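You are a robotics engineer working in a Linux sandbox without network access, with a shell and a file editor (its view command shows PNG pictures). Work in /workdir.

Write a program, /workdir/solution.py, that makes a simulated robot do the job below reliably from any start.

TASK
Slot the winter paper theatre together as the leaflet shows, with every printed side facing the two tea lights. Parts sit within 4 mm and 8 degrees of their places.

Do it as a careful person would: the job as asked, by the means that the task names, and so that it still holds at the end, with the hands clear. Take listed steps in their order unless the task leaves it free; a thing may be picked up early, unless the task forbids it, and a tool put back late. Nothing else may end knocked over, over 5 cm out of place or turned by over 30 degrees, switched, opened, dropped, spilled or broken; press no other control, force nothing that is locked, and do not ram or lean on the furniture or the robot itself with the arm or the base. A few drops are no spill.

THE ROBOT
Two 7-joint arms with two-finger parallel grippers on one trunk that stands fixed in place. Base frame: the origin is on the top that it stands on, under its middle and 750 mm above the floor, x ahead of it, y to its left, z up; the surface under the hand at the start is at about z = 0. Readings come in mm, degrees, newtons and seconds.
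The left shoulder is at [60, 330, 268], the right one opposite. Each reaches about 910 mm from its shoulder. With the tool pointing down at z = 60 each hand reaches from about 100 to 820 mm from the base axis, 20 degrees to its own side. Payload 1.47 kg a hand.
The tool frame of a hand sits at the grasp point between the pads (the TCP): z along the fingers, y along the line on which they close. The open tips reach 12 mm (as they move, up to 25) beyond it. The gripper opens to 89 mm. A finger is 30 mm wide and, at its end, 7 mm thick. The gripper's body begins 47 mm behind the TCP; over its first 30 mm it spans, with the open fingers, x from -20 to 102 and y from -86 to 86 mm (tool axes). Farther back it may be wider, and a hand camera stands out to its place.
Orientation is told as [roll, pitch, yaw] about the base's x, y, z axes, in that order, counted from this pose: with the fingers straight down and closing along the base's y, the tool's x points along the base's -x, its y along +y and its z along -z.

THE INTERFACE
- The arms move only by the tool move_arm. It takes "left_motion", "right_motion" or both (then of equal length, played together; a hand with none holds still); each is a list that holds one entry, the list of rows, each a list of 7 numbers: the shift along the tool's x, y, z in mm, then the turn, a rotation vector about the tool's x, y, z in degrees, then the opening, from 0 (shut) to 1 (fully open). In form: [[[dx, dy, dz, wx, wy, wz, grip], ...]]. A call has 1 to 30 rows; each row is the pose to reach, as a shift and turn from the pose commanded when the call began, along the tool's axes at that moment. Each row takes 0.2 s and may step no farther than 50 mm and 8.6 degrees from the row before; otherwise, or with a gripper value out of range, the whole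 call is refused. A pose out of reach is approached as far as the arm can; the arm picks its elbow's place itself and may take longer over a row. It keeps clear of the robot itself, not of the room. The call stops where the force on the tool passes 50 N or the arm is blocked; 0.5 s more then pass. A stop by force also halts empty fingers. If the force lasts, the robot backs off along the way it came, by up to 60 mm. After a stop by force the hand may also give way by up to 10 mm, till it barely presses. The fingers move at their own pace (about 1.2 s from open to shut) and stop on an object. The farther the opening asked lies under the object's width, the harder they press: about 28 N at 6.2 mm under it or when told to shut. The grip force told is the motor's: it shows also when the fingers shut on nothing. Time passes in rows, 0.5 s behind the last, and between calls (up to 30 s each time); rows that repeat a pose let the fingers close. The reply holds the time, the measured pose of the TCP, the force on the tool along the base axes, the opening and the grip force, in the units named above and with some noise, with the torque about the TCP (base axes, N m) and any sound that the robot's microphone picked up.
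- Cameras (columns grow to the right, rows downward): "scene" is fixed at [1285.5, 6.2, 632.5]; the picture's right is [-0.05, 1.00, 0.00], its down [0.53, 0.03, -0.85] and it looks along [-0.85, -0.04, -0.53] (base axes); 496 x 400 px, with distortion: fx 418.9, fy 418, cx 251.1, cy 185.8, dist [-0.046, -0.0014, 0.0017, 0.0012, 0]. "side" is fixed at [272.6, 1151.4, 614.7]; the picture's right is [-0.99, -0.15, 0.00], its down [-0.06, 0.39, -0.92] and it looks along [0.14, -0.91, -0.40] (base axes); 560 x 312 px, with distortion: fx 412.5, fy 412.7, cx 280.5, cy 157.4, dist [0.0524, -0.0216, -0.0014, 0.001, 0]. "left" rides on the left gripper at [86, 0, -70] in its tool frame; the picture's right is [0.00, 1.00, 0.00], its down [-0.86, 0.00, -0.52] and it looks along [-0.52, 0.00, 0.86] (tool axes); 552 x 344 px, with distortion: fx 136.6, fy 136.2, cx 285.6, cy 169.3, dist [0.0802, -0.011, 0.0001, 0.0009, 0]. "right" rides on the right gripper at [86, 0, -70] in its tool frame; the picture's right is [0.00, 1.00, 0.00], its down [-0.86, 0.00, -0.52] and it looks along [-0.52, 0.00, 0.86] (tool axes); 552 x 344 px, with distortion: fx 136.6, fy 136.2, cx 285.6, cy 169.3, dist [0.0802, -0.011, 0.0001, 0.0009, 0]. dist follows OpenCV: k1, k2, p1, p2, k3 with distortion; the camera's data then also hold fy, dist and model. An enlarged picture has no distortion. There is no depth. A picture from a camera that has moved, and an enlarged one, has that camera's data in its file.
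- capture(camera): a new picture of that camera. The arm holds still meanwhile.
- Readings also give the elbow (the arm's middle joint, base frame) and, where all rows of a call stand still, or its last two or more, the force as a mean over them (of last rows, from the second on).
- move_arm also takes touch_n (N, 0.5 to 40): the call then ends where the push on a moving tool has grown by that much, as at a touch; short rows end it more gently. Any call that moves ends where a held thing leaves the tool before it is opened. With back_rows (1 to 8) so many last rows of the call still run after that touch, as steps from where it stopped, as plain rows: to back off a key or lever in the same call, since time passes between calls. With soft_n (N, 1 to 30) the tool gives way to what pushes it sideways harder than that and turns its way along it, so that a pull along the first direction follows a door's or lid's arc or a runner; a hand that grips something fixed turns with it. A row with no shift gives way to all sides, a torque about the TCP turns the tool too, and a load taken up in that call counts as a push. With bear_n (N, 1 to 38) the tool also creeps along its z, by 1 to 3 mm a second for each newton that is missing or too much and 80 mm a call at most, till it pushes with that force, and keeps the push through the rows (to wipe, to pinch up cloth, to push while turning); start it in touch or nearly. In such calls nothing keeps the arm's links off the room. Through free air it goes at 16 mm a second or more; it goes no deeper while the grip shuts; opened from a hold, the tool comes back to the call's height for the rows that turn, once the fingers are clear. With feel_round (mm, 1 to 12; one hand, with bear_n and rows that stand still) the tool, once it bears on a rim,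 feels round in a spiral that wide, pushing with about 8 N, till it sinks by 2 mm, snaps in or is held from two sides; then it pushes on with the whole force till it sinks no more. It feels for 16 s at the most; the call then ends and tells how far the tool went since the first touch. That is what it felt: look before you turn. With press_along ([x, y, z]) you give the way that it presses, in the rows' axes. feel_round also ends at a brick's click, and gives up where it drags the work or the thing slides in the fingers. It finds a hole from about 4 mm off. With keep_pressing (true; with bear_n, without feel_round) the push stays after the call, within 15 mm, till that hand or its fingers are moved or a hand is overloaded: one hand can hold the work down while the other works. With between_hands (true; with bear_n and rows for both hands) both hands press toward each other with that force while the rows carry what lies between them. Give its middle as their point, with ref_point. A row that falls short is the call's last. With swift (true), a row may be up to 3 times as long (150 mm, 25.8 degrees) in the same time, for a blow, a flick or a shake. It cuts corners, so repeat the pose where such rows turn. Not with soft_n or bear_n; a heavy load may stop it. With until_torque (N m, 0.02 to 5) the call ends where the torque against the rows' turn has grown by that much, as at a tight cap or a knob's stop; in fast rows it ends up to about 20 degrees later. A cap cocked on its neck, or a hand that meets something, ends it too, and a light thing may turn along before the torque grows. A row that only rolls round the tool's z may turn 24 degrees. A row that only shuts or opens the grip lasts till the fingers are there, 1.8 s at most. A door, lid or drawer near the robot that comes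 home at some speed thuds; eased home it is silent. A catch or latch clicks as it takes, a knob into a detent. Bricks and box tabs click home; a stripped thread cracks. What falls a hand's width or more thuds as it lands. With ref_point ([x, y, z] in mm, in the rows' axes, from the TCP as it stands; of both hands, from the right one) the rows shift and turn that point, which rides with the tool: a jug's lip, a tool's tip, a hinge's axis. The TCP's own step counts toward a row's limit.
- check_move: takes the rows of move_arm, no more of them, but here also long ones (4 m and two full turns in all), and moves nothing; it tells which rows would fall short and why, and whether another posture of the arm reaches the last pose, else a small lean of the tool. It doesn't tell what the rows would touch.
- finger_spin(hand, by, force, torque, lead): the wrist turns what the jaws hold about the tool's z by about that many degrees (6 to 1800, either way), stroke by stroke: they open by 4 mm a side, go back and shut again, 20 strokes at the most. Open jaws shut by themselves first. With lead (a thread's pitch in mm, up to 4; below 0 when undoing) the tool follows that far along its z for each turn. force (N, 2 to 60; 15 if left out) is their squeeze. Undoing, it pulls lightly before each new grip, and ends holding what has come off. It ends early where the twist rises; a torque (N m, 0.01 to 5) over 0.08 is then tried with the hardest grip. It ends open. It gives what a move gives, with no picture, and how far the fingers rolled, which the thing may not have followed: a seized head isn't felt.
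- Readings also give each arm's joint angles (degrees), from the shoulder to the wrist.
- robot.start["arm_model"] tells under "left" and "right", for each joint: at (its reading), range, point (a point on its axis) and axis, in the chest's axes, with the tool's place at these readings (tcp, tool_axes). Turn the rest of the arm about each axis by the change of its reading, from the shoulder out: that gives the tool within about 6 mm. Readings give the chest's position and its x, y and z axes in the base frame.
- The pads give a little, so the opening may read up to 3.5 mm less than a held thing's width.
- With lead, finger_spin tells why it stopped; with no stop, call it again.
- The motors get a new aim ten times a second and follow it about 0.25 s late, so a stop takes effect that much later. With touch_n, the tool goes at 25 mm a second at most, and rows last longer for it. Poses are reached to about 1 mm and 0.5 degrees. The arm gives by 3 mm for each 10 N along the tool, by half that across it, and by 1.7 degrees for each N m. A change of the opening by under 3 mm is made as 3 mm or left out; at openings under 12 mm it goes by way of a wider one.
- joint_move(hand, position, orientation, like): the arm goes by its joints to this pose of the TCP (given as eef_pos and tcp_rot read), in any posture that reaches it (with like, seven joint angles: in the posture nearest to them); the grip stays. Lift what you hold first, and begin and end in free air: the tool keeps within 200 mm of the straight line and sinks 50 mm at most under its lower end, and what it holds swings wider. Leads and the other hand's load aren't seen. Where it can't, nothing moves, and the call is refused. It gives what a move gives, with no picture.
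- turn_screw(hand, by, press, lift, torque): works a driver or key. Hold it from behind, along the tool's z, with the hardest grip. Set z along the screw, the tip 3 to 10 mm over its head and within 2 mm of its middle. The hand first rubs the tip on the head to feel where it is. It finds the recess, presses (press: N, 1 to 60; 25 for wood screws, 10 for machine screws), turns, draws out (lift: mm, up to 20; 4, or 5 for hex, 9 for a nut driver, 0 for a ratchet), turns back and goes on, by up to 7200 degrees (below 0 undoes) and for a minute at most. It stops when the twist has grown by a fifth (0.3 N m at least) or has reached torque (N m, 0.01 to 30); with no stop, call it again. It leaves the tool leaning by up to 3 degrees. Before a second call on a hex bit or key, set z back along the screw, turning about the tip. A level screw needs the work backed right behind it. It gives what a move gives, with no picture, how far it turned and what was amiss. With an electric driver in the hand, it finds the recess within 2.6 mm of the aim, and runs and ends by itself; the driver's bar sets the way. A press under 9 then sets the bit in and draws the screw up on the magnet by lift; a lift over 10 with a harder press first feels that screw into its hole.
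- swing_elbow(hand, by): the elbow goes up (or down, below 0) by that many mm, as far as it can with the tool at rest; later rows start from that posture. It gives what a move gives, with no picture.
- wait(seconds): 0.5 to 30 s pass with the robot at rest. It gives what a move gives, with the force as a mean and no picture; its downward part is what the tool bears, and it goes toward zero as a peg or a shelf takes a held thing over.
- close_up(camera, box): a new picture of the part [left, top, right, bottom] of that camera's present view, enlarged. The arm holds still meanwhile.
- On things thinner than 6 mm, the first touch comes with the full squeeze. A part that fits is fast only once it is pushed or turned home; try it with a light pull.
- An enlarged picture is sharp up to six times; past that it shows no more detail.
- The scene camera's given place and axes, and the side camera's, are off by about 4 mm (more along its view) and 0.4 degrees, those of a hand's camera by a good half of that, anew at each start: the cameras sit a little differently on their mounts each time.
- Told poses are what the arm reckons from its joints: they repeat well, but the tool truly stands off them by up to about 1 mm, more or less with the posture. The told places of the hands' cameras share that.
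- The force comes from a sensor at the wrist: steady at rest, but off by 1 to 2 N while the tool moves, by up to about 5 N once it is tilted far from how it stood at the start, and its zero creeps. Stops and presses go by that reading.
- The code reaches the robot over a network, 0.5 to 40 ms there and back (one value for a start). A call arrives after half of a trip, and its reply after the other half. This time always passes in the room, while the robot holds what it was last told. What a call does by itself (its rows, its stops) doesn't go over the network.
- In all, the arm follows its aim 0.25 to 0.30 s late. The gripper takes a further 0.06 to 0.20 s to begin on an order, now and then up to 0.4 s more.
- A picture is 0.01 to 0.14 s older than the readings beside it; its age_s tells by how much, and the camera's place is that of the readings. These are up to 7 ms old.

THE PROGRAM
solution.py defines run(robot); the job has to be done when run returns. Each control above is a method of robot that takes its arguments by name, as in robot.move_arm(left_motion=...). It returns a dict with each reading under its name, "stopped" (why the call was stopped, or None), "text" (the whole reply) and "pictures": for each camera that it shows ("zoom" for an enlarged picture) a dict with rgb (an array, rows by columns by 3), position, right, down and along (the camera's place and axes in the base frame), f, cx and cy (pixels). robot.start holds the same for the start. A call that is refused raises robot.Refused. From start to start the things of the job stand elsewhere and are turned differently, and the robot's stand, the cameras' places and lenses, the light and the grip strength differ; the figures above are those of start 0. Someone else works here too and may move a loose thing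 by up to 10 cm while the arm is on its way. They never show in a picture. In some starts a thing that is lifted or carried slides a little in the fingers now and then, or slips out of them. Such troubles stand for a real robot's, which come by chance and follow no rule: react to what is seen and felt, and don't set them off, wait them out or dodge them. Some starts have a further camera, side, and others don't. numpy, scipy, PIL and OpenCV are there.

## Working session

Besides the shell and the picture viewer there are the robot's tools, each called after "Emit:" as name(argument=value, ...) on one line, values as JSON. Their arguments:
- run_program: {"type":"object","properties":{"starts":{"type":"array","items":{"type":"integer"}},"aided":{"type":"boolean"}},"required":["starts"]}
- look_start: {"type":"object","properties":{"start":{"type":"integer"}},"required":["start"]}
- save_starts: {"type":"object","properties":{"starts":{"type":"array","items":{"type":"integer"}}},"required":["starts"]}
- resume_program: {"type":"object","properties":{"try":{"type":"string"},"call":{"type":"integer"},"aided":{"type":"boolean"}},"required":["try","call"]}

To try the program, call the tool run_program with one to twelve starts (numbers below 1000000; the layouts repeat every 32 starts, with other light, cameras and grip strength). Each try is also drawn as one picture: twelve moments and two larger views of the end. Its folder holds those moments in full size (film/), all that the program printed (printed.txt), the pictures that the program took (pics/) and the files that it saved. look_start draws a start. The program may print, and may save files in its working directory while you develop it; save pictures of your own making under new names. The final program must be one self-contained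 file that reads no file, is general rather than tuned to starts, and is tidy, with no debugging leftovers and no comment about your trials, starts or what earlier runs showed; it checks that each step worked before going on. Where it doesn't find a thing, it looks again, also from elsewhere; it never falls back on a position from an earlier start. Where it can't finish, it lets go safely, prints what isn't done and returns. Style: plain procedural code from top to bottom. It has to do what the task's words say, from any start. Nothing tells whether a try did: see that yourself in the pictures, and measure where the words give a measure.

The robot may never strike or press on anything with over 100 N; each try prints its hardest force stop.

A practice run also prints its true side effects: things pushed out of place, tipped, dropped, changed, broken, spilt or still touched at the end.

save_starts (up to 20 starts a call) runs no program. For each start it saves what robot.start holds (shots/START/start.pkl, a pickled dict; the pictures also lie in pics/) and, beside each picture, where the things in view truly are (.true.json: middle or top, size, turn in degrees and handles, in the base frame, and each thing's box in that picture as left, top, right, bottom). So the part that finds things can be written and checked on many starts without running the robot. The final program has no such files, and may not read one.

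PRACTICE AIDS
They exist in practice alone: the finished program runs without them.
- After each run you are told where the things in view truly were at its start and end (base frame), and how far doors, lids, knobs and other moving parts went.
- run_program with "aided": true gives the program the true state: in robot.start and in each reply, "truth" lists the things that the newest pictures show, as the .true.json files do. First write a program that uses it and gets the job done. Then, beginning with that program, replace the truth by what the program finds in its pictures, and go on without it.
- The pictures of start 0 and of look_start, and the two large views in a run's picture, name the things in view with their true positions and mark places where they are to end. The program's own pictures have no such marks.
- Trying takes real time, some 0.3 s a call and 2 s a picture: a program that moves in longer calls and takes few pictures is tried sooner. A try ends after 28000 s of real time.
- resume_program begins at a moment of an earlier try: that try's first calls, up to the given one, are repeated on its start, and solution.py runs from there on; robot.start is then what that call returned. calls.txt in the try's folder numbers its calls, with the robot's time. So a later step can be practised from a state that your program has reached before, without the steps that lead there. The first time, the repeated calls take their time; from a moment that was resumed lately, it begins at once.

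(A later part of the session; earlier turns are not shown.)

```bash
cd /workdir && cat src/57_loose.py src/60_plan.py
```

```text
# ---------------------------------------------------------------- finding a card that lies or hangs anyhow

SURE = 0.2  # the least support at which a card counts as seen


@cache
def depth_map(name):
    """How deep each point of the card's plane lies inside its outline, in steps of 0.25 mm from (-110, -35)."""
    mask = np.zeros((720, 880), np.uint8)
    cv2.fillPoly(mask, [np.int32((corners + [110, 35]) * 32) for corners in SHAPES[name]], 1, shift=3)
    return (cv2.distanceTransform(mask, cv2.DIST_L2, 5) - cv2.distanceTransform(1 - mask, cv2.DIST_L2, 5)) / 4


def depth_inside(name, points):
    """How deep the points, in the card's frame, lie inside its outline; below 0 outside it."""
    columns, rows = np.moveaxis(np.clip(np.rint((points[..., ::2] + [110, 35]) * 4), 0, [879, 719]).astype(int), -1, 0)
    return depth_map(name)[rows, columns]


def card_edges(name, width, count):
    """Samples of the card's outline that have `width` mm of free space beside them: each with its point, its
    direction, and a point up to that far inside."""
    edges = np.concatenate([outline(np.insert(np.r_[corners, corners[:1]], 1, 0, 1), BRIGHTER, 1, (0, -1, 0))
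                            for corners in SHAPES[name]])
    edges = edges[depth_inside(name, edges[:, 0] + width * edges[:, 1]) < -0.6 * width]
    edges = edges[np.linspace(0, len(edges) - 1, count).astype(int)]
    inward = edges[:, None, 0] - np.linspace(0.2, 1, 5)[:, None] * width * edges[:, None, 1]
    return np.float32([edges[:, 0], edges[:, 2], inward[range(count), depth_inside(name, inward).argmax(1)]])


def scenery(without):
    """All that is known to be there: each thing's name, a box round it, and for a card its pose."""
    leaflet, pole = fixed_boxes()
    found = [(name, each, None) for name, each in grounds() + [("paper", leaflet), ("robot", pole)]]
    for hand in HANDS:
        boxes = hand_boxes(tool_pose(hand), grip_width(hand))
        found += [("robot", each, None) for each in boxes[:3] + boxes[4:]]
    for name in sorted(state["parts"].keys() - {without}):
        frame = part_pose(name)
        found += [(name, each, frame if name in CARDS else None) for each in part_boxes(name, frame)]
    return found


def render(view, things):
    """For each pixel, how far along the view the nearest of the things is, and its number."""
    height, width = view["rgb"].shape[:2]
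    rows, columns = np.mgrid[0.5:height:2, 0.5:width:2]
    rays = np.dstack([columns - view["cx"], rows - view["cy"], np.full(rows.shape, view["f"])]) / view["f"]
    rays, eye = rays @ view["pose"][:3, :3].T, view["pose"][:3, 3]
    distances, numbers = np.full(rows.shape, 3000.0), np.full(rows.shape, -1)
    for number, (name, each, frame) in enumerate(things):
        start, ways = (eye - each[:3, 3]) @ each[:3, :3], np.moveaxis(rays @ each[:3, :3], 2, 0) + 1e-9
        middles, halves = -start[:, None, None] / ways, each[3, :3, None, None] / np.abs(ways)
        enter, leave = (middles - halves).max(0), (middles + halves).min(0)
        hit = (enter < leave) & (enter > 0) & (enter < distances)
        if frame is not None:
            passing = eye + np.linspace(enter[hit], leave[hit], 7)[..., None] * rays[hit]
            hit[hit] = (depth_inside(name, at(inv(frame), passing)) > 0).any(0)
        distances[hit], numbers[hit] = enter[hit], number
    return [each.repeat(2, 0).repeat(2, 1)[:height, :width] for each in (distances, numbers)]


def likelihood(tones, name):
    """How likely the thing of that name is to show in these tones."""
    total = 0.02
    for *mean, colour, brightness in PAINTS[name]:
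        spreads = np.float32([colour, colour, brightness])
        squares = (((tones - np.float32(mean)) / spreads) ** 2).sum(-1)
        total = total + (1 + squares / 6) ** -4.5 / (15 * spreads.prod() * len(PAINTS[name]))
    return total


def sighting(view, name):
    """The view with a map of two layers: how much each pixel looks like that card rather than like what should be
    there otherwise, and how far away that is."""
    things = scenery(name)
    distances, numbers = render(view, things)
    names, tones = np.array([thing[0] for thing in things] + ["paper"])[numbers], tones_of(view)
    whites = [(tones - PAINTS[ground][0][:3])[::5, ::5][names[::5, ::5] == ground]
              for ground in ("table", "tray", "stage", "wood", "paper")]
    tones -= commonest(np.concatenate(whites + [tones[-1, :1]]))
    expected = 0.2 + sum(cv2.GaussianBlur(np.float32(names == each), (0, 0), 1.5) * likelihood(tones, each)
                         for each in np.unique(names))
    card = likelihood(tones, name)
    return {**view, "green": tones[..., 2].copy(), "map": np.float32(np.dstack([card / (card + expected), distances]))}


def held_sighting(view, name, margin):
    """The same for a held card, before any background: how much each pixel looks like what shows where the card
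    should be, rather than like what shows more than `margin` mm from there."""
    frame, tones = part_pose(name), tones_of(view)
    distances, _ = render(view, scenery(name))
    inside = render(view, [(name, each, frame) for each in part_boxes(name, frame)])[0] < distances
    pixels = margin * view["f"] / at(inv(view["pose"]), middle_of(name))[2]
    outside = cv2.distanceTransform(np.uint8(~inside), cv2.DIST_L2, 5) > pixels
    cells = np.ravel_multi_index(np.int32((tones + [1.2, 1.2, 0]) * [50, 50, 10]).transpose(2, 0, 1), (120, 120, 60), "clip")
    card, rest = (gaussian_filter(np.bincount(cells[mask], minlength=864000).reshape(120, 120, 60) / (mask.sum() + 1), 1.2)
                  .ravel()[cells] for mask in (inside, outside))
    return {**view, "green": tones[..., 2].copy(), "map": np.float32(np.dstack([card / (card + rest + 1e-6), distances]))}


def blurred(sightings, spot, width):
    """The sightings with their likeness blurred over about `width` mm at the spot."""
    found = []
    for each in sightings:
        sigma = max(0.3, width * each["f"] / at(inv(each["pose"]), spot)[2])
        found.append({**each, "map": np.dstack([cv2.GaussianBlur(each["map"][..., 0], (0, 0), sigma), each["map"][..., 1]])})
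    return found


def likeness(view, points):
    """How much the points look like the card, and whether they lie in front of all that is known."""
    values, distances = np.moveaxis(sample(view, view["map"], points), -1, 0)
    return values, points @ np.float32(view["pose"][:3, 2]) < distances + view["pose"][:3, 3] @ view["pose"][:3, 2] + 2


def facing(view, frames):
    """The cosine at which the view sees the fronts of cards at these poses; below 0 for their backs."""
    ways = frames[:, :3, 3] + 20 * frames[:, :3, 2] - view["pose"][:3, 3]
    return (ways * frames[:, :3, 1]).sum(1) / norm(ways, axis=1)


def match(sightings, frames, edges, width):
    """For each pose of the card, how much more its inside looks like it than what lies just past its silhouette."""
    turns, shifts = np.float32(frames[:, :3, :3]), np.float32(frames[:, None, :3, 3])
    points, alongs, inside = edges
    total = 0
    for view in sightings:
        rays = points - (np.float32(view["pose"][:3, 3]) - shifts) @ turns
        outward = np.cross(rays, alongs) * np.sign(rays[..., 1:2]) / norm(rays, axis=2, keepdims=True)
        lengths = norm(outward, axis=2, keepdims=True)
        outside = points + outward * (width / lengths)
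        outside[..., 1] += 1.5 * np.sign(outward[..., 1])
        inner, open_to_view = likeness(view, inside @ turns.swapaxes(1, 2) + shifts)
        outer, _ = likeness(view, outside @ turns.swapaxes(1, 2) + shifts)
        total += (lengths[..., 0] * open_to_view * (inner * (1.3 - outer) - 0.3 - 0.3 * outer)).mean(1)
    return total / len(sightings)


def print_match(sightings, name, frames):
    """For each pose of the card, how well its print shows where it should; below 0 where it is missing."""
    if name not in PRINTS:
        return np.zeros(len(frames))
    spots, sign, step = PRINTS[name]
    points = np.array([at(frame, np.insert(np.r_[spots, spots + step, spots - step], 1, -1.5, 1)) for frame in frames])
    total = 0
    for view in sightings:
        spot, one, other = np.split(sign * sample(view, view["green"], points), 3, 1)
        shows = np.clip((spot - np.maximum(one, other)) / 0.12, 0, 1)
        open_to_view = likeness(view, points)[1][:, :len(spots)]
        total += np.maximum(facing(view, frames), 0) * (open_to_view * (shows - 0.4)).mean(1)
    return total / len(sightings)


def climb(sightings, name, frames, sizes, keep, free=np.eye(6)):
    """Lets each pose of the card creep toward a better match, in steps of these sizes; the best `keep` of them with
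    their scores. The matrix `free` keeps of each step what may change."""
    random, radius = np.random.default_rng(0), CARDS[name]["width"] / 3 + CARDS[name]["height"] / 3
    spot = at(frames[0], [0, 0, CARDS[name]["height"] / 2])
    for size in sizes:
        width = 0.6 + 0.6 * size
        edges = card_edges(name, width, 60 if size > 1.5 else 150)
        count = 3000 // len(frames) + 5
        steps = random.normal(size=(len(frames) * count, 6)) * random.uniform(0.2, 1, (len(frames) * count, 1)) * size @ free
        steps[::count] = 0
        moves = np.tile(np.eye(4), (len(steps), 1, 1))
        moves[:, :3, :3] = Rotation.from_rotvec(steps[:, 3:] / radius).as_matrix()
        pivots = random.choice(edges[2], len(steps))
        moves[:, :3, 3] = steps[:, :3] * 0.6 + pivots - (moves[:, :3, :3] @ pivots[..., None])[..., 0]
        tried = frames.repeat(count, 0) @ moves
        scores = match(blurred(sightings, spot, 0.3 * size), tried, edges, width).reshape(len(frames), count)
        frames, scores = tried.reshape(-1, count, 4, 4)[range(len(frames)), scores.argmax(1)], scores.max(1)
    order = np.argsort(-scores)[:keep]
    return frames[order], scores[order]


def flipped(name, frames):
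    """These poses of the card, and the same turned over in each of three ways."""
    middle = pose(z=CARDS[name]["height"] / 2)
    return np.concatenate([frames @ middle @ turn @ inv(middle)
                           for turn in (np.eye(4), pose(yaw=180), pose(pitch=180), pose(roll=180))])


def first_guesses(sightings, name, spot, reach):
    """Poses of the card, mostly lying or standing, that pass through places which look like it in all views."""
    random, count = np.random.default_rng(0), 9000
    places = grid(span(reach, 5), span(reach, 5), np.arange(2, 150, 5)).reshape(-1, 30, 3) + [*spot[:2], 0]
    seen, total = 0, 0
    for sharp, wide in zip(blurred(sightings, spot, 2.5), blurred(sightings, spot, 30)):
        values, open_to_view = likeness(sharp, np.float32(places))
        seen += open_to_view
        total += open_to_view * np.log(np.maximum(values - 0.7 * likeness(wide, np.float32(places))[0], 0.02) / 0.1)
    weights = (np.exp(total) * (seen >= 2)).ravel() ** 0.5
    anchors = random.choice(places.reshape(-1, 3), count, p=weights / weights.sum())
    angles = random.uniform(-180, 180, (count, 3))
    angles[::3, 1] = random.choice([-90, 90], count // 3) + random.normal(0, 8, count // 3)
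    angles[1::3, 1] = random.choice([-90, 90], count // 3) + random.normal(0, 30, count // 3)
    angles[2::6, 0] = 0
    frames = np.tile(np.eye(4), (count, 1, 1))
    frames[:, :3, :3] = Rotation.from_euler("yxz", angles, degrees=True).as_matrix()
    frames[:, :3, 3] = anchors - (frames[:, :3, :3] @ random.choice(card_edges(name, 8, 60)[2], count)[..., None])[..., 0]
    scores = match(blurred(sightings, spot, 3), frames, card_edges(name, 9, 40), 9)
    return frames[np.argsort(-scores)[:400]]


def support_for(sightings, name, frame):
    """How well the sightings bear out the card at that pose: near 0 or below where they do not."""
    return match(sightings, frame[None], card_edges(name, 2.5, 150), 2.5)[0]


def find_card(sightings, name, spot, reach, likely):
    """The pose that fits the card best: within `reach` of the spot, or near one of the likely poses."""
    frames, _ = climb(sightings, name, first_guesses(sightings, name, spot, reach), (12, 9, 9), 100)
    frames, _ = climb(sightings, name, frames, (9, 6, 6, 4), 16)
    frames, _ = climb(sightings, name, flipped(name, frames), (6, 4, 4, 2.5, 2.5), 8)
    return refit(sightings, name, np.r_[flipped(name, frames), likely], 2.5)


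def refit(sightings, name, frames, size, free=np.eye(6)):
    """The pose that fits the card best within some `size` mm of one of the frames."""
    frames, _ = climb(sightings, name, np.array(frames), np.geomspace(size, 1, 6), 10, free)
    frames, scores = climb(sightings, name, frames, (1, 0.7, 0.5, 0.3), 10, free)
    return frames[(scores + 0.3 * print_match(sightings, name, frames)).argmax()]


def surroundings(name):
    """Points round the card, for a picture that shows all of it."""
    half, height = CARDS[name]["width"] / 2 + 30, CARDS[name]["height"]
    return at(part_pose(name), grid([-half, half], [-30, 30], [-30, height + 30]))


# ---------------------------------------------------------------- choosing how to hold a part

def finger_pose(x, height, yaw, tilt, width, slide=0):
    """The tool's pose in a part's frame, with the lowest corner of the finger tips at that height."""
    corner = 15.5 * abs(np.sin(np.radians(tilt)))
    return pose(x, 0, height + corner, yaw) @ pose(slide, pitch=tilt) @ pose(z=tip_reach(width)) @ DOWN


def lean_of(grasp):
    """The angle by which the tool leans from the part's upright."""
    return np.degrees(np.arccos(np.clip(-grasp[2, 2], -1, 1)))


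def usual_grasps(name):
    """The ways to hold a part that stands, as the tool's poses in the part's frame, and a cost for each. The sleigh
    and the tea lights belong so close to the curtain that the hand leans away from it, with the jaws along it."""
    grip = PARTS[name]["grip"]
    if name in LIGHTS:
        ways = [(finger_pose(0, grip, 90, tilt, 37, slide), abs(tilt + 20) / 5)
                for tilt, slide in ((-15, -6), (-20, -4), (-28, 0), (-36, 3), (-45, 5))]
    elif name == "sleigh":
        along_its_ends = pose(2.3, 0, 25, pitch=-13.2) @ pose(z=-25)
        ways = [(along_its_ends @ finger_pose(0, grip, 90, tilt, 39, slide), abs(tilt + 20) / 3 + 9 - slide)
                for tilt, slide in ((-16, 5), (-20, 6), (-20, 9), (-24, 9), (-29, 9), (-35, 9))]
    else:
        ways = [(finger_pose(x, grip, yaw, tilt, 3), abs(tilt) / 3 + abs(x) / 8)
                for yaw in ([0] if name in COMBS else [0, 180]) for x in (span(50, 25) if name in PANELS else [0])
                for tilt in (span(14, 7) if name in COMBS else span(40 if x else 30, 10)) if x * tilt >= 0]
    return np.array([grasp for grasp, _ in ways]), np.array([cost for _, cost in ways])


@cache
def face_grasps(name):
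    """The ways to take a card by its faces from any side, and a cost for each that grows as the hold gets poorer."""
    ways, heights = [], np.arange(100, -100, -1)
    for angle, x in grid([-15, 15, *range(-150, 210, 30)], span(75, 15)):
        frame = pose(z=CARDS[name]["height"] / 2, pitch=angle) @ pose(x)
        covered = (depth_inside(name, at(frame, grid(span(15, 1), [0], heights))) > 0).reshape(31, -1).sum(0)
        first = (covered > 0).argmax()
        for depth in (10, 15, 22, 32):
            area = covered[:first + depth].sum()
            ways += [(frame @ finger_pose(0, heights[first] - depth, yaw, 0, 3), abs(x) / 12 + max(0, 350 - area) / 40)
                     for yaw in (0, 180) if area > 80]
    return np.array([grasp for grasp, _ in ways]), np.array([cost for _, cost in ways])


def turns_of(name):
    """The turns that leave the part looking the same."""
    return [pose(yaw=turn) for turn in range(0, 360, 20 if name in LIGHTS else 180 if name in COMBS else 360)]


def rise_over(support, frame):
    """How far a part at `frame` must rise to pass over what stands on that support."""
    tops = [top_of(each) for name, (stands_on, _) in state["parts"].items() if stands_on == support
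            for each in part_boxes(name, part_pose(name))]
    return max(70, max(tops, default=0) + 30 - frame[2, 3])


def rooms_at(name, place, hands, grasps, taking=False):
    """For each hand, grasp and turn of the part, the clearance on the way straight down to it at that place."""
    frame, opening = state["poses"][place[0]] @ place[1], PARTS[name]["jaws"][0 if taking else 2]
    tools = [frame @ turn @ grasp for grasp in grasps for turn in turns_of(name)]
    return np.reshape([comfort(hand, tools, opening, rise_over(place[0], frame), part_boxes(name, frame), name)
                       for hand in hands], (len(hands), len(grasps), -1))


def resting_places(name):
    """The free places in the racks where the part can be set down to be taken up otherwise."""
    free = [card for each, card in CARDS.items() if each == name or state["parts"][each][0] == "stage"]
    if name in LIGHTS:
        return [(card["rack"], raised(card["in_rack"], 8)) for card in free]
    return [(card["rack"], card["in_rack"] @ pose(yaw=turn)) for card in free for turn in (0, 180)
            if card["foot"] >= CARDS[name]["foot"]]


def merits(taking, placing, costs):
    """For each hand and grasp, how well it suits both ends of a carry; 0 or less where it does not."""
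    room = np.minimum(taking.max(2), placing.max(2))
    merit = np.where(room > 0, (np.minimum(room, 28) + np.minimum(room, 80) / 100) * (1 - costs / 28), room)
    return np.where(costs < 22, merit, -99)


def best_carry(name, hands, grasps, costs, taking, to_stage=True):
    """Where to carry the part next, and the merit of each hand and grasp for that. It is the part's place on the
    stage or, where no one grasp serves both for `taking` it and for placing it, a resting place."""
    goal, (usual, usual_costs) = ("stage", PARTS[name]["on_stage"]), usual_grasps(name)
    best = goal, merits(taking, rooms_at(name, goal, hands, grasps), costs) - 99 * (not to_stage)
    if best[1].max() < 7 and merits(taking, taking, costs).max() > 0:
        placing = rooms_at(name, goal, HANDS, usual)
        for rest in resting_places(name):
            legs = merits(taking, rooms_at(name, rest, hands, grasps), costs) / 2
            if legs.max() > max(best[1].max(), 0) and best[1].max() < 10:
                legs = np.minimum(legs, merits(rooms_at(name, rest, HANDS, usual, True), placing, usual_costs).max() / 2)
                best = (rest, legs) if legs.max() > max(best[1].max(), 0) else best
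    return best


def plan(name):
    """How to take up a part that stands: the merit, the hand, and the grasp with the part turned to suit it."""
    grasps, costs = usual_grasps(name)
    taking = rooms_at(name, state["parts"][name], HANDS, grasps, True)
    _, table = best_carry(name, HANDS, grasps, costs, taking)
    hand, grasp = np.unravel_index(table.argmax(), table.shape)
    return table.max(), HANDS[hand], grasps[grasp], turns_of(name)[taking[hand, grasp].argmax()]
```

```bash
cd /workdir && cat src/64_recover.py src/65_stage.py
```

```text
# ---------------------------------------------------------------- a card that has slid in the fingers or fallen

def meet(name, poses):
    """Brings the held card and the other hand together in free air, that hand at one of these poses in the card's
    frame, the tools leaning toward each other; tells which pose it is, or None."""
    hand, held = state["parts"][name]
    places = grid((320, 420, 520), span(250, 125), (200, 280), (-30, 0, 30), (0, -25), (-20, 0, 20))
    to_trays = [norm(places[:, :2] - at(state["poses"][rack], [*tray[:2], 0])[:2], axis=1) for rack, tray in TRAYS.items()]
    to_stage = norm(places[:, :2] - state["poses"]["stage"][:2, 3], axis=1)
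    costs = (places[:, 2] + norm(places[:, 3:], axis=1) + np.maximum(np.min(to_trays, 0), 70) - np.minimum(to_stage, 200)) / 10
    for number, far in enumerate(poses):
        ways = {hand: held[2, :3], other(hand): far[:3, 2]}
        half = np.arccos(np.clip(ways[hand] @ far[:3, 2], -1, 1)) / 2
        turn, _ = Rotation.align_vectors([[0, side * np.sin(half), -np.cos(half)] for side in (-1, 1)],
                                         [ways[each] for each in HANDS])
        centred = twist([0, 0, 0, *turn.as_rotvec(degrees=True)]) @ pose(z=-CARDS[name]["height"] / 2)
        frames = np.array([pose(*place) @ centred for place in places])
        rooms = np.minimum(comfort(hand, raised(frames @ inv(held), -25), grip_width(hand)),
                           comfort(other(hand), raised(frames @ far, -25), 20))
        rooms = np.minimum(rooms, [box_gap(part_boxes(name, frame), standing_boxes() + fixed_boxes()) for frame in frames])
        for best in np.argsort(costs - np.minimum(rooms, 45))[:3]:
            print("   meet", number, places[best], round(rooms[best]))  # debug
            if rooms[best] > 20 and bring(hand, frames[best] @ inv(held)) and travel(other(hand), frames[best] @ far):
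                return number
    return None


def slanted(pads, frame, slant):
    """The pose of a card that is pinched edge to edge, turned so that its normal has that share along the line on
    which the pads close."""
    normal = pads[:3, :3].T @ frame[:3, 1]
    wanted = normal * [1, 0, 1] / norm(normal[::2]) * np.sqrt(1 - slant ** 2) + [0, slant, 0]
    return pads @ twist([0, 0, 0, *np.degrees(np.cross(normal, wanted))]) @ inv(pads) @ frame


def measure_held(name):
    """Corrects how the card lies in the fingers. The other hand's camera shows that, with the hand's own where the
    card is pinched by its edges. The jaws leave it free to swing round the pads, and to have been mistaken for its
    other side."""
    hand, before = state["parts"][name][0], state["parts"][name]
    pinched, pads = grip_width(hand) > 6, tool_pose(hand) @ pose(z=15)
    views = [look(each, surroundings(name)) for each in (HANDS if pinched else [other(hand)])]
    frames = [pads @ pose(pitch=swing) @ inv(pads) @ part_pose(name) for swing in span(36, 4)]
    squared = np.r_[0, 0, 0, np.cross([0, 1, 0], before[1][1, :3])]
    free = np.eye(6) - np.outer(squared, squared) if pinched else ALONG_PADS
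    for margin, size in ((14, 9), (4, 2.5)):
        sightings = [held_sighting(view, name, margin) for view in views]
        frame = refit(sightings, name, frames, size, free)
        frames = [slanted(pads, frame, before[1][1, 1]) if pinched else frame] * 6
        state["parts"][name] = (hand, inv(tool_pose(hand)) @ frames[0])
    turned = refit(sightings, name, flipped(name, np.array(frames[:1]))[1:].repeat(2, 0), 2.5, ALONG_PADS)
    supports = [support_for(sightings, name, frame) + 0.3 * max(print_match(sightings, name, frame[None])[0], 0)
                for frame in (frames[0], turned)]
    print("   held", untwist(inv(tool_pose(hand) @ before[1]) @ frames[0]).round(1), np.round(supports, 2)); show(sightings, name, frames[0], "held", before=before)  # debug
    if supports[1] > supports[0] + 0.025:
        state["parts"][name] = (hand, inv(tool_pose(hand)) @ turned)
    if max(supports) < SURE:
        state["parts"][name] = before


def inspect(name):
    """Has the other hand's camera look at the held card along the line on which the fingers close, from behind."""
    hand, held = state["parts"][name]
    turn = inv(held)
    turn[:3, 3] = 0, 0, CARDS[name]["height"] / 2
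    poses = [turn @ pose(roll=side) @ pose(yaw=roll) @ pose(-60, 0, -110) for side in (-90, 90) for roll in (0, 180, 90, -90)]
    set_grip(other(hand), 20)
    if meet(name, [each for each in poses if each[1, 2] < 0.7]) is not None:
        measure_held(name)


def room_beside(grasps, holding, width):
    """The room that a hand has to take a card in each of these grasps, beside the one that holds it."""
    boxes = hand_boxes(holding, width + 6)
    return np.array([3 * min(box_gap(hand_boxes(grasp @ pose(z=-back), 18), boxes) for back in (0, 40)) - 8
                     for grasp in grasps])


def room_above(name, holding, width):
    """The room that a grasp leaves for the other hand to take the card from above."""
    ways = grid((CARDS[name]["grip"], CARDS[name]["height"] - 10), (0, 180), (-30, 0, 30))
    rooms = room_beside([finger_pose(0, *way, 3) for way in ways], holding, width)
    return (np.minimum(rooms, 24) - 8 * (ways[:, 0] != ways[0, 0]) - np.abs(ways[:, 2]) / 6).max()


def times_tried(grasp, tried):
    return sum(norm((grasp - each)[:3, 3]) < 12 for each in tried)


def hand_over(name, tried):
    """Passes the card to the other hand: so that it can set it down, or else so that it can pass it back."""
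    giver, held = state["parts"][name]
    taker, (grasps, costs), pinched = other(giver), face_grasps(name), grip_width(giver) > 6
    rooms, leans = room_beside(grasps, inv(held), grip_width(giver)), np.array([lean_of(grasp) for grasp in grasps])
    costs = costs + [4 * times_tried(grasp, tried) for grasp in grasps]
    usable = np.flatnonzero((rooms > 0) & (leans < 35))
    scores = best_carry(name, [taker], grasps[usable], (costs + leans / 3)[usable], rooms[None, usable, None])[1][0] if len(usable) else [0]
    if max(scores) <= 0:
        usable = np.flatnonzero((rooms > 0) & (leans < 125))
        usable = np.union1d(usable[np.argsort(costs[usable])[:60]], np.flatnonzero((rooms > 0) & (costs < 5) & (CARDS[name]["width"] < 60))).astype(int)
        scores = np.array([min(rooms[i], room_above(name, grasps[i], 3)) - 2 * costs[i] for i in usable])
    grasps = grasps[usable[np.argsort(-np.array(scores))[:6]]]
    set_grip(taker, 18)
    number = meet(name, grasps @ pose(z=-55))
    if number is None:
        raise Unfinished(f"the {name} cannot be passed to the other hand")
    grasp = grasps[number]
    print("   hand over", giver, "to", taker, untwist(grasp @ DOWN).round(), -np.sort(-np.array(scores))[:6].round())  # debug
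    if pinched:
        measure_held(name)
    target = pose(*-tool_pose(giver)[:3, 2] * pinched) @ part_pose(name) @ grasp
    if norm(untwist(inv(tool_pose(taker)) @ target)[3:]) > 30:
        return
    glide(taker, target @ pose(z=-55), 5)
    if not glide(taker, target, 3, touch_n=3):
        with suppress(Dropped):
            set_grip(taker, 0)
    print("   taken", grip_width(taker), state["reading"][taker + "_wrist_force"])  # debug
    if holds(taker) and grip_width(taker) < 5:
        note_held(name, taker, grasp)
    else:
        tried.append(grasp)
    leaving = other(state["parts"][name][0])
    set_grip(leaving, grip_width(leaving) + 11)
    glide(leaving, tool_pose(leaving) @ pose(z=-60), 8)
    inspect(name)


def settled(name, frame):
    """The card's pose, laid flat on the ground if it is nearly so."""
    middle, up = at(frame, [0, 0, CARDS[name]["height"] / 2]), frame[:3, 1] * np.sign(frame[2, 1])
    if up[2] < np.cos(np.radians(3)) or abs(middle[2] - 1.5 - ground_under(middle)) > 2:
        return frame
    level = twist([*middle[:2], ground_under(middle) + 1.5, *np.degrees(np.cross(up, [0, 0, 1]))])
    return level @ pose(*-middle) @ frame


def search_card(name):
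    """Looks for a card round where it was last, wider and wider, and notes where it is; the sightings that show it."""
    spot = middle_of(name)
    places = resting_places(name) + [("stage", CARDS[name]["on_stage"] @ turn) for turn in turns_of(name)]
    seats = np.array([state["poses"][support] @ local for support, local in places])
    for turn, reach in ((0, 130), (60, 200), (30, 320)):
        sightings = [sighting(view, name) for view in views_from_all_sides(spot, reach, turn)]
        frame = find_card(sightings, name, spot, reach, seats)
        print("   found", name, untwist(frame).round(), round(support_for(sightings, name, frame), 2), len(sightings)); show(sightings, name, frame, "found")  # debug
        if support_for(sightings, name, frame) > SURE:
            misses = np.array([untwist(inv(seat) @ frame) for seat in seats])
            seated = (norm(misses[:, :3], axis=1) < 2.5) & (norm(misses[:, 3:], axis=1) < 7)
            set_loose(name, settled(name, frame))
            if seated.any():
                state["parts"][name] = places[seated.argmax()]
            return sightings
    raise Unfinished(f"the {name} cannot be found")


def levelled(name, grasp, width):
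    """A pinch as it is and, where the card lies askew, with the jaws level and as deep as its lower edge."""
    slope = np.arcsin((part_pose(name) @ grasp)[2, 1])
    if not 7 < np.degrees(abs(slope)) < 35:
        return [(grasp, width)]
    across = width * np.cos(slope) + 3 * abs(np.sin(slope))
    middle = grasp @ pose(z=tip_reach(width), roll=np.degrees(slope))
    return [(grasp, width), (middle @ pose(z=width / 2 * abs(np.sin(slope)) - tip_reach(across)), across)]


def loose_grasps(name):
    """The ways to pick up a loose card: each as the grasp, the width held, the opening to come with, and a cost."""
    ways = [(grasp, 3, opening, cost + min(lean_of(grasp), 45) / 8 + (opening < 16) * 3)
            for grasp, cost in zip(*face_grasps(name)) for opening in (16, 10)]
    spares = (24, 18) if name == "night sky" else (10, 6)
    for rank, (x, z, angle, width) in enumerate(PINCHES[name]):
        for roll, yaw, tilt in grid((-90, 90), (-90, 90), (0, -15, 15)):
            square = pose(x, 0, z, pitch=-angle) @ pose(roll=roll) @ finger_pose(0, -1.5, yaw, tilt, width)
            lowest = at(square, grid([10 * np.sign(square[1, 0] * square[1, 2])], [1.5 - width / 2, width / 2 - 1.5], [24]))
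            if not tilt or depth_inside(name, lowest).min() > 0:
                ways += [(grasp, across, across + spare, 8 + rank / 2 + abs(tilt) / 4 + 3 * narrow + 4 * askew)
                         for askew, (grasp, across) in enumerate(levelled(name, square, width))
                         for narrow, spare in enumerate(spares)]
    return ways


def ways_out(name, rim, floor):
    """The shifts over the floor that give a card with that rim the most room."""
    middle = middle_of(name)
    walls = np.array([each for each in standing_boxes(name) + low_boxes() + fixed_boxes() if top_of(each) > floor + 1])
    nearest = min((state["poses"][thing] for thing in ("stage", *PLATES)), key=lambda each: norm(each[:3, 3] - middle))
    ways = at(pose(yaw=yaw_of(nearest)), np.concatenate([ring(length, 0, 24) for length in (20, 35, 50, 70, 95)]))
    gaps = distances_to(walls, rim * [1, 1, 0] + [0, 0, floor + 1.5] + ways[:, None])
    rooms = np.minimum((gaps - [40 * (top_of(each) > floor + 55) for each in walls]).min(2), 24)
    scores = rooms.min(1) + rooms.mean(1) - norm(ways, axis=1) / 10 - (norm(middle + ways, axis=1) - norm(middle)) / 12
    walls[:, 3, :3] = np.maximum(walls[:, 3, :3] - 1, 1.5)
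    paths = ways[:, None, None] * np.linspace(0, 1, 25)[:, None, None]
    touching = np.array([(distances_to(walls, rim + path).min(2) == 0).sum(1) for path in paths])
    free = (touching.max(1) <= touching[:, 0]) & [ground_under(middle + way) == floor for way in ways]
    return ways[free][np.argsort(-scores[free])[:8]]


def shoving_poses(name, way, floor):
    """Where the shut finger tips can start to slide a card that way: behind its edge, or on its face. Each as the
    tool's pose, whether it pushes the edge, and a cost."""
    inner = card_edges(name, 8, 80)[2]
    spot = inner[(np.minimum(depth_inside(name, inner), 8) - norm(inner - inner.mean(0), axis=1) / 20).argmax()]
    options = [(pose(*at(part_pose(name), spot), yaw) @ finger_pose(0, 1.5, 0, tilt, 0), False, 20 + abs(tilt) / 3)
               for yaw in range(0, 360, 30) for tilt in (0, -15, 15)]
    track = pose(*at(part_pose(name), inner.mean(0))[:2], floor, np.degrees(np.arctan2(way[1], way[0])))
    rim = at(inv(track) @ part_pose(name), card_edges(name, 1, 300)[0])
    for yaw, length, width in ((90, 11, 19), (270, 11, 19), (0, 19, 11), (180, 19, 11)):
        for aside in (0, -3, 3):
            start = track @ pose(rim[np.abs(rim[:, 1] - aside) < width, 0].min(initial=0) - length, aside)
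            if ground_under(start[:3, 3]) == floor:
                options.append((start @ finger_pose(0, 1.5, yaw, 0, 0), True, length / 2 + abs(aside) - 5))
    return options


def shove(name):
    """Slides a card that lies hemmed in to where there is more room; tells if there is such a place."""
    rim = at(part_pose(name), card_edges(name, 1, 80)[0])
    floor, options = ground_under(rim[rim[:, 2].argmin()]), []
    for rank, way in enumerate(ways_out(name, rim, floor)):
        starts = shoving_poses(name, way, floor)
        tools = np.array([tool for tool, _, _ in starts])
        for hand in HANDS:
            rooms = np.min([comfort(hand, pose(*way * share) @ tools, 0, rise, name=name)
                            for share, rise in ((0, 80), (0.5, 0), (1, 80))], 0)
            options += [(min(room, 20) - cost - 2 * rank, hand, way, tool, pushes)
                        for room, (tool, pushes, cost) in zip(rooms, starts) if room > 0]
    if not options:
        return False
    merit, hand, way, tool, pushes = max(options, key=lambda option: option[0])
    print("   shove", name, way.round(), hand, pushes, round(merit), len(options))  # debug
    set_grip(hand, 0)
    if bring(hand, raised(tool, 90)):
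        if not glide(hand, raised(tool, 7), 5, touch_n=4):
            glide(hand, raised(tool, -5), 0.8, touch_n=2)
            print("   touched", (tool_pose(hand) - tool)[2, 3].round(1))  # debug
            if pushes:
                glide(hand, raised(tool_pose(hand), 1.5))
                glide(hand, pose(*way * (1 + 4 / norm(way))) @ tool_pose(hand), 4, touch_n=4)
            else:
                glide(hand, pose(*way) @ tool_pose(hand), 4, bear_n=3, press_along=(-tool_pose(hand)[2, :3]).tolist())
            print("   shoved", (tool_pose(hand) - tool)[:3, 3].round(1))  # debug
        lift(hand, 90)
    note_lost(name)
    return True


def pick_up(name, sightings, tried):
    """Picks up a loose card by its faces or, where it lies flat, by its edges, and not where it has been tried."""
    frame, options = part_pose(name), []
    ways = [way for way in loose_grasps(name) if (frame @ way[0])[2, 2] < -0.4]
    tools = np.array([frame @ grasp @ pose(z=-3 * (width > 3)) for grasp, width, _, _ in ways])
    held_widths, openings = np.array([way[1:3] for way in ways]).T
    for hand in HANDS:
        rooms = np.min([comfort(hand, tools @ pose(z=-back), widths, rise, part_boxes(name, frame), name)
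                        for back, widths, rise in ((0, openings, 80), (45, openings, 80), (0, held_widths, 0))], 0)
        options += [(min(room, 16) + min(room, 90) / 100 - way[3] - 8 * times_tried(way[0], tried), hand, way)
                    for room, way in zip(rooms, ways) if room > 0]
    options = [(merit + (12 if lean_of(way[0]) < 35 else max(room_above(name, *way[:2]), -4) / 2), hand, way)
               for merit, hand, way in sorted(options, key=lambda option: -option[0])[:80]]
    merit, hand, way = max(options, key=lambda option: option[0], default=(-99, None, None))
    if merit < -6 and shove(name):
        return
    if not options:
        raise Unfinished(f"the {name} lies where no hand can take it")
    grasp, width, opening, _ = way
    print("   pick up", name, hand, round(merit), "of", len(options), untwist(grasp).round(), width, opening)  # debug
    tried.append(grasp)
    set_grip(hand, opening)
    before = frame @ grasp @ pose(z=-45)
    if bring(hand, raised(before, 80)) and not glide(hand, before, 5, touch_n=4):
        sightings = sightings + [sighting(look(hand, surroundings(name)), name)]
        set_loose(name, settled(name, refit(sightings, name, [frame] * 10, 2)))
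        print("   close", untwist(inv(frame) @ part_pose(name)).round(1), round(support_for(sightings[-1:], name, part_pose(name)), 2)); show(sightings[-1:], name, part_pose(name), "close")  # debug
        target = part_pose(name) @ grasp
        glide(hand, target @ pose(z=-45), 5)
        if not glide(hand, target @ pose(z=-7), 4, touch_n=3):
            glide(hand, target @ pose(z=5 * (width > 3)), 0.6, touch_n=2)
        print("   reached", untwist(inv(target) @ tool_pose(hand)).round(1))  # debug
        if (inv(target) @ tool_pose(hand))[2, 3] > -4:
            set_grip(hand, 0, max(tip_reach(width) - tip_reach(opening), 0))
            print("   shut", grip_width(hand))  # debug
            if holds(hand) and abs(grip_width(hand) - width) < 5:
                note_held(name, hand, grasp)
                lift(hand, 120)
                if width == 3:
                    inspect(name)
                return
        set_grip(hand, opening)
        glide(hand, target @ pose(z=-45), 5)
    lift(hand, 80)
    note_lost(name)


# ---------------------------------------------------------------- making room round the stage

def ease_of(names, stage):
    """How well a hand could set each of these parts on a stage at that pose, once the earlier parts stand on it."""
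    known, eases = (state["poses"]["stage"], dict(state["parts"])), []
    state["poses"]["stage"] = stage
    for name, part in PARTS.items():
        if name in names:
            grasps, costs = usual_grasps(name)
            placing = rooms_at(name, ("stage", part["on_stage"]), HANDS, grasps)
            eases.append(merits(placing, placing, costs).max())
        state["parts"][name] = ("stage", part["on_stage"])
    state["poses"]["stage"], state["parts"] = known
    return np.array(eases)


def better_places():
    """Places close by for the stage, the best first, if some part is hard to set on it where it stands."""
    stage, waiting = state["poses"]["stage"], [name for name in PARTS if state["parts"][name][0] != "stage"]
    eases = ease_of(waiting, stage)
    print("   ease", eases.round())  # debug
    if eases.min() > 12:
        return []
    tight = [name for name, ease in zip(waiting, eases) if ease < 25]
    walls = fixed_boxes() + low_boxes()[2:] + [each for name in waiting for each in part_boxes(name, part_pose(name))]
    options = []
    for way in np.r_[ring(36, 0, 8), [[0, 0, 0]]]:
        for turn in span(22, 11):
            gaps = [box_gap([box(stage @ pose(*way * share, turn * share), (-95, 95), (-100, 100), (0, 18))], walls)
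                    for share in (0, 0.5, 1)]
            if min(gaps[1:]) >= min(gaps[0], 8):
                place = stage @ pose(*way, turn)
                options.append((min(ease_of(tight, place).min(), 20) - norm(way) / 20 - abs(turn) / 10, place))
    print("   places", [(round(e), *untwist(inv(stage) @ p)[[0, 1, 5]].round()) for e, p in sorted(options, key=lambda option: -option[0])[:4]], len(options))  # debug
    return [place for ease, place in sorted(options, key=lambda option: -option[0]) if ease > eases.min() + 2]


def shift_stage():
    """Slides the stage to a better place, if it needs one, by the wall between a well and its edge."""
    grasps = np.array([pose(x, y, 0, yaw + flip) @ finger_pose(0, 13.5, 0, 0, 26) for flip in (0, 180)
                       for x, y, yaw in ((-81, -70, 90), (81, -70, 90), (-62, -87.5, 0), (62, -87.5, 0))])
    for place in better_places():
        rooms = np.array([np.minimum(*(comfort(hand, raised(frame @ grasps, 6), 33, 80)
                                       for frame in (state["poses"]["stage"], place))) for hand in HANDS])
        if rooms.max() > 5:
            break
    else:
        return
    hand, grasp = HANDS[rooms.max(1).argmax()], grasps[rooms.max(0).argmax()]
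    print("   shift stage", hand, untwist(grasp @ DOWN).round(), rooms.max().round(), untwist(inv(state["poses"]["stage"]) @ place).round())  # debug
    set_grip(hand, 33)
    if approach(hand, "stage", grasp, 90, 14):
        if not glide(hand, state["poses"]["stage"] @ grasp, 1, touch_n=3):
            set_grip(hand, 0)
            print("   gripped", grip_width(hand))  # debug
            if holds(hand):
                glide(hand, place @ grasp, 1.5, touch_n=12)
                slid = tool_pose(hand) @ inv(grasp)
                state["poses"]["stage"] = state["judged"] = pose(*slid[:2, 3], 0, yaw_of(slid))
            set_grip(hand, 30)
        lift(hand, 90)
        if not search("stage", 48):
            raise Unfinished("the stage cannot be found")


def make_room():
    """Judges the stage's place at first, and again whenever it has been found somewhere else."""
    for _ in range(3):
        if norm((state["poses"]["stage"] - state["judged"])[:2, 3]) > 20:
            state["judged"] = state["poses"]["stage"]
            shift_stage()
```

```bash
cd /workdir && cat dev/lib.py dev/s1.py dev/ed.py dev/mkres.py build.sh dev/inject.py; cat dev/m1.py | head -30
```

```text
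import glob,re,sys,pickle,time
sys.path.insert(0,'/workdir')
exec(''.join(open(f).read() for f in sorted(glob.glob('/workdir/src/*.py'))))
from truth import truth,start
np.set_printoptions(precision=2,suppress=True,linewidth=200)
def tru(i):
    L=truth(i); T={t['name']:t for t in L}; fr=lambda n:pose(*T[n]['centre'][:2],0,T[n]['yaw'])
    return {'stage':fr('theatre stage'),'figure rack':fr('card cottage')@pose(35,23.5),'panel rack':fr('forest panel')@pose(0,-40),'lights':[np.array(t['centre'])-[0,0,17.5] for t in L if 'light' in t['name']]}
def diff(A,B): d=inv(A)@B; return np.r_[d[:2,3],yaw_of(d)]
def wr(n,im): cv2.imwrite('/workdir/v/'+n,np.clip(im,0,255).astype(np.uint8)[...,::-1])
def mont(ims,cols):
    h=max(i.shape[0] for i in ims); w=max(i.shape[1] for i in ims); rows=(len(ims)+cols-1)//cols
    M=np.zeros((rows*h,cols*w,3),np.uint8)
    for k,i in enumerate(ims): r,c=divmod(k,cols); M[r*h:r*h+i.shape[0],c*w:c*w+i.shape[1]]=np.clip(i,0,255)
    return M
def dots(im,view,P,col,r=1):
    for u,v in zip(*project(view,P)):
        if abs(u)<3000 and abs(v)<3000: cv2.circle(im,(int(round(u*8)),int(round(v*8))),int(r*8),col,-1,cv2.LINE_AA,3)
def loadv(f,apply=True):
    d=pickle.load(open(f,'rb')); v=d['view']
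    if v['rgb'].ndim<3: v['rgb']=cv2.imdecode(v['rgb'],1)
    v['rgb']=v['rgb'].astype(np.float32)
    if apply:
        if state.get('_run')!=f.rsplit('/',1)[0]:
            g=sorted(glob.glob(f.rsplit('/',1)[0]+'/state_*.pkl'))
            if g: state.update(pickle.load(open(g[0],'rb')),_run=f.rsplit('/',1)[0])
        state.update(d['state'],reading=d['reading'])
    return d,v
def draw(*a,**k): pass
keep=tell=own=leans=show=draw
exec(open('/workdir/dev/h0.py').read())
d=loads(sys.argv[1]); name=d['name']; set_loose(name,settled(name,d['frame']))
R=state['poses']['panel rack']; F=part_pose(name)
rim=at(F,card_edges(name,1,80)[0]); floor=ground_under(rim[rim[:,2].argmin()]); q=at(inv(R),rim); print('floor',floor,q.min(0),q.max(0))
W=ways_out(name,rim,floor); print((W@R[:3,:3]).round())
for way in W[:3]:
    S=shoving_poses(name,way,floor); T=np.array([s[0] for s in S])
    for h in HANDS: print(h,np.array([comfort(h,pose(*way*s)@T,0,r,name=name) for s,r in ((0,80),(.5,0),(1,80))])[:,33:].round())
def sub(f,a,b,c=1):
    t=open('/workdir/'+f).read(); assert a in t,(f,a); open('/workdir/'+f,'w').write(t.replace(a,b,c))
def func(f,name,new):
    import re
    t=open('/workdir/'+f).read(); m=re.search(r'^(@cache\n)?def '+name+r'\(.*?(?=\n\n\n\S|\Z)',t,re.S|re.M); assert m,(f,name)
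    end='\n' if m.end()==len(t) else ''
    open('/workdir/'+f,'w').write(t[:m.start()]+new.strip('\n')+end+t[m.end():])
"""usage: mkres.py run_dir view_pkl_or_state extra.py -> solution.py resuming with that state"""
import sys,pickle,base64,glob,subprocess
run,src,extra=sys.argv[1:4]
S=pickle.load(open(sorted(glob.glob(f'runs/{run}/state_*.pkl'))[0],'rb'))
d=pickle.load(open(glob.glob(f'runs/{run}/{src}*')[0],'rb')); S.update(d.get('state',d) if 'view' in d else d)
pickle.dump(S,open('/workdir/dev/resume_state.pkl','wb'))
import zlib
b=base64.b64encode(zlib.compress(pickle.dumps(S))).decode()
t=''.join(open(f).read() for f in sorted(glob.glob('src/*.py')))+open('dev/debug.py').read()
t+=f'\nimport base64 as _b,zlib as _z\ndef restore(robot):\n    state.update(_pk.loads(_z.decompress(_b.b64decode("{b}"))),robot=robot); call("wait",seconds=0.5)\n'+open(extra).read()
open('solution.py','w').write(t); print(len(t))
#!/bin/bash
cd /workdir
if [ "$1" = final ]; then cat src/*.py | grep -v '# debug$' > solution.py; else cat src/*.py dev/debug.py $1 > solution.py; fi
python -m py_compile solution.py && wc -l solution.py

_deliver = deliver; _DONE = set(); _SHARE = 0.6
def deliver(name, tried):
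    rng = np.random.default_rng(int(abs(state["poses"]["leaflet"][0, 3] * 7)) + len(name) * 31 + ord(name[0]) * 7 + ord(name[1]))
    if name not in _DONE and rng.random() < _SHARE:
        _DONE.add(name); hand, held = state["parts"][name]; u = rng.random()
        if u < 0.55:
            glide(hand, pose(*part_pose(name)[:3, 1] * rng.choice([-1, 1]) * rng.uniform(2, 5)) @ raised(tool_pose(hand), -rng.uniform(0.1, 0.6) * (part_pose(name)[2, 3] - 13)), touch_n=5); kind = "rack"
        else:
            goal = state["poses"]["stage"] @ PARTS[name]["on_stage"] @ inv(held); t = rng.uniform(0.2, 0.7); now = tool_pose(hand)
            bring(hand, pose(*((goal - now)[:2, 3] * t), max(0, 190 - part_pose(name)[2, 3]) * (name not in list(CARDS)[:4])) @ now @ pose(yaw=rng.uniform(-30, 30))); kind = "way"
        print("INJECT", name, kind); w = state["openings"][hand]
        set_grip(hand, grip_width(hand) + 14); set_grip(hand, w); call("wait", seconds=0.5)
    _deliver(name, tried)
exec(open('/workdir/dev/lib.py').read())
ims=[]
for f in sys.argv[1:]:
    d,v=loadv(f); thing=d['tag'][2:]
    im=v['rgb'].astype(np.uint8).copy()
    e=thing_edges(v,thing); dots(im,v,at(state['poses'][thing],e[:,0]),(255,0,0),0.7)
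    print(f,im.shape)
    ims.append(im)
wr('a.png',mont(ims,2))
```

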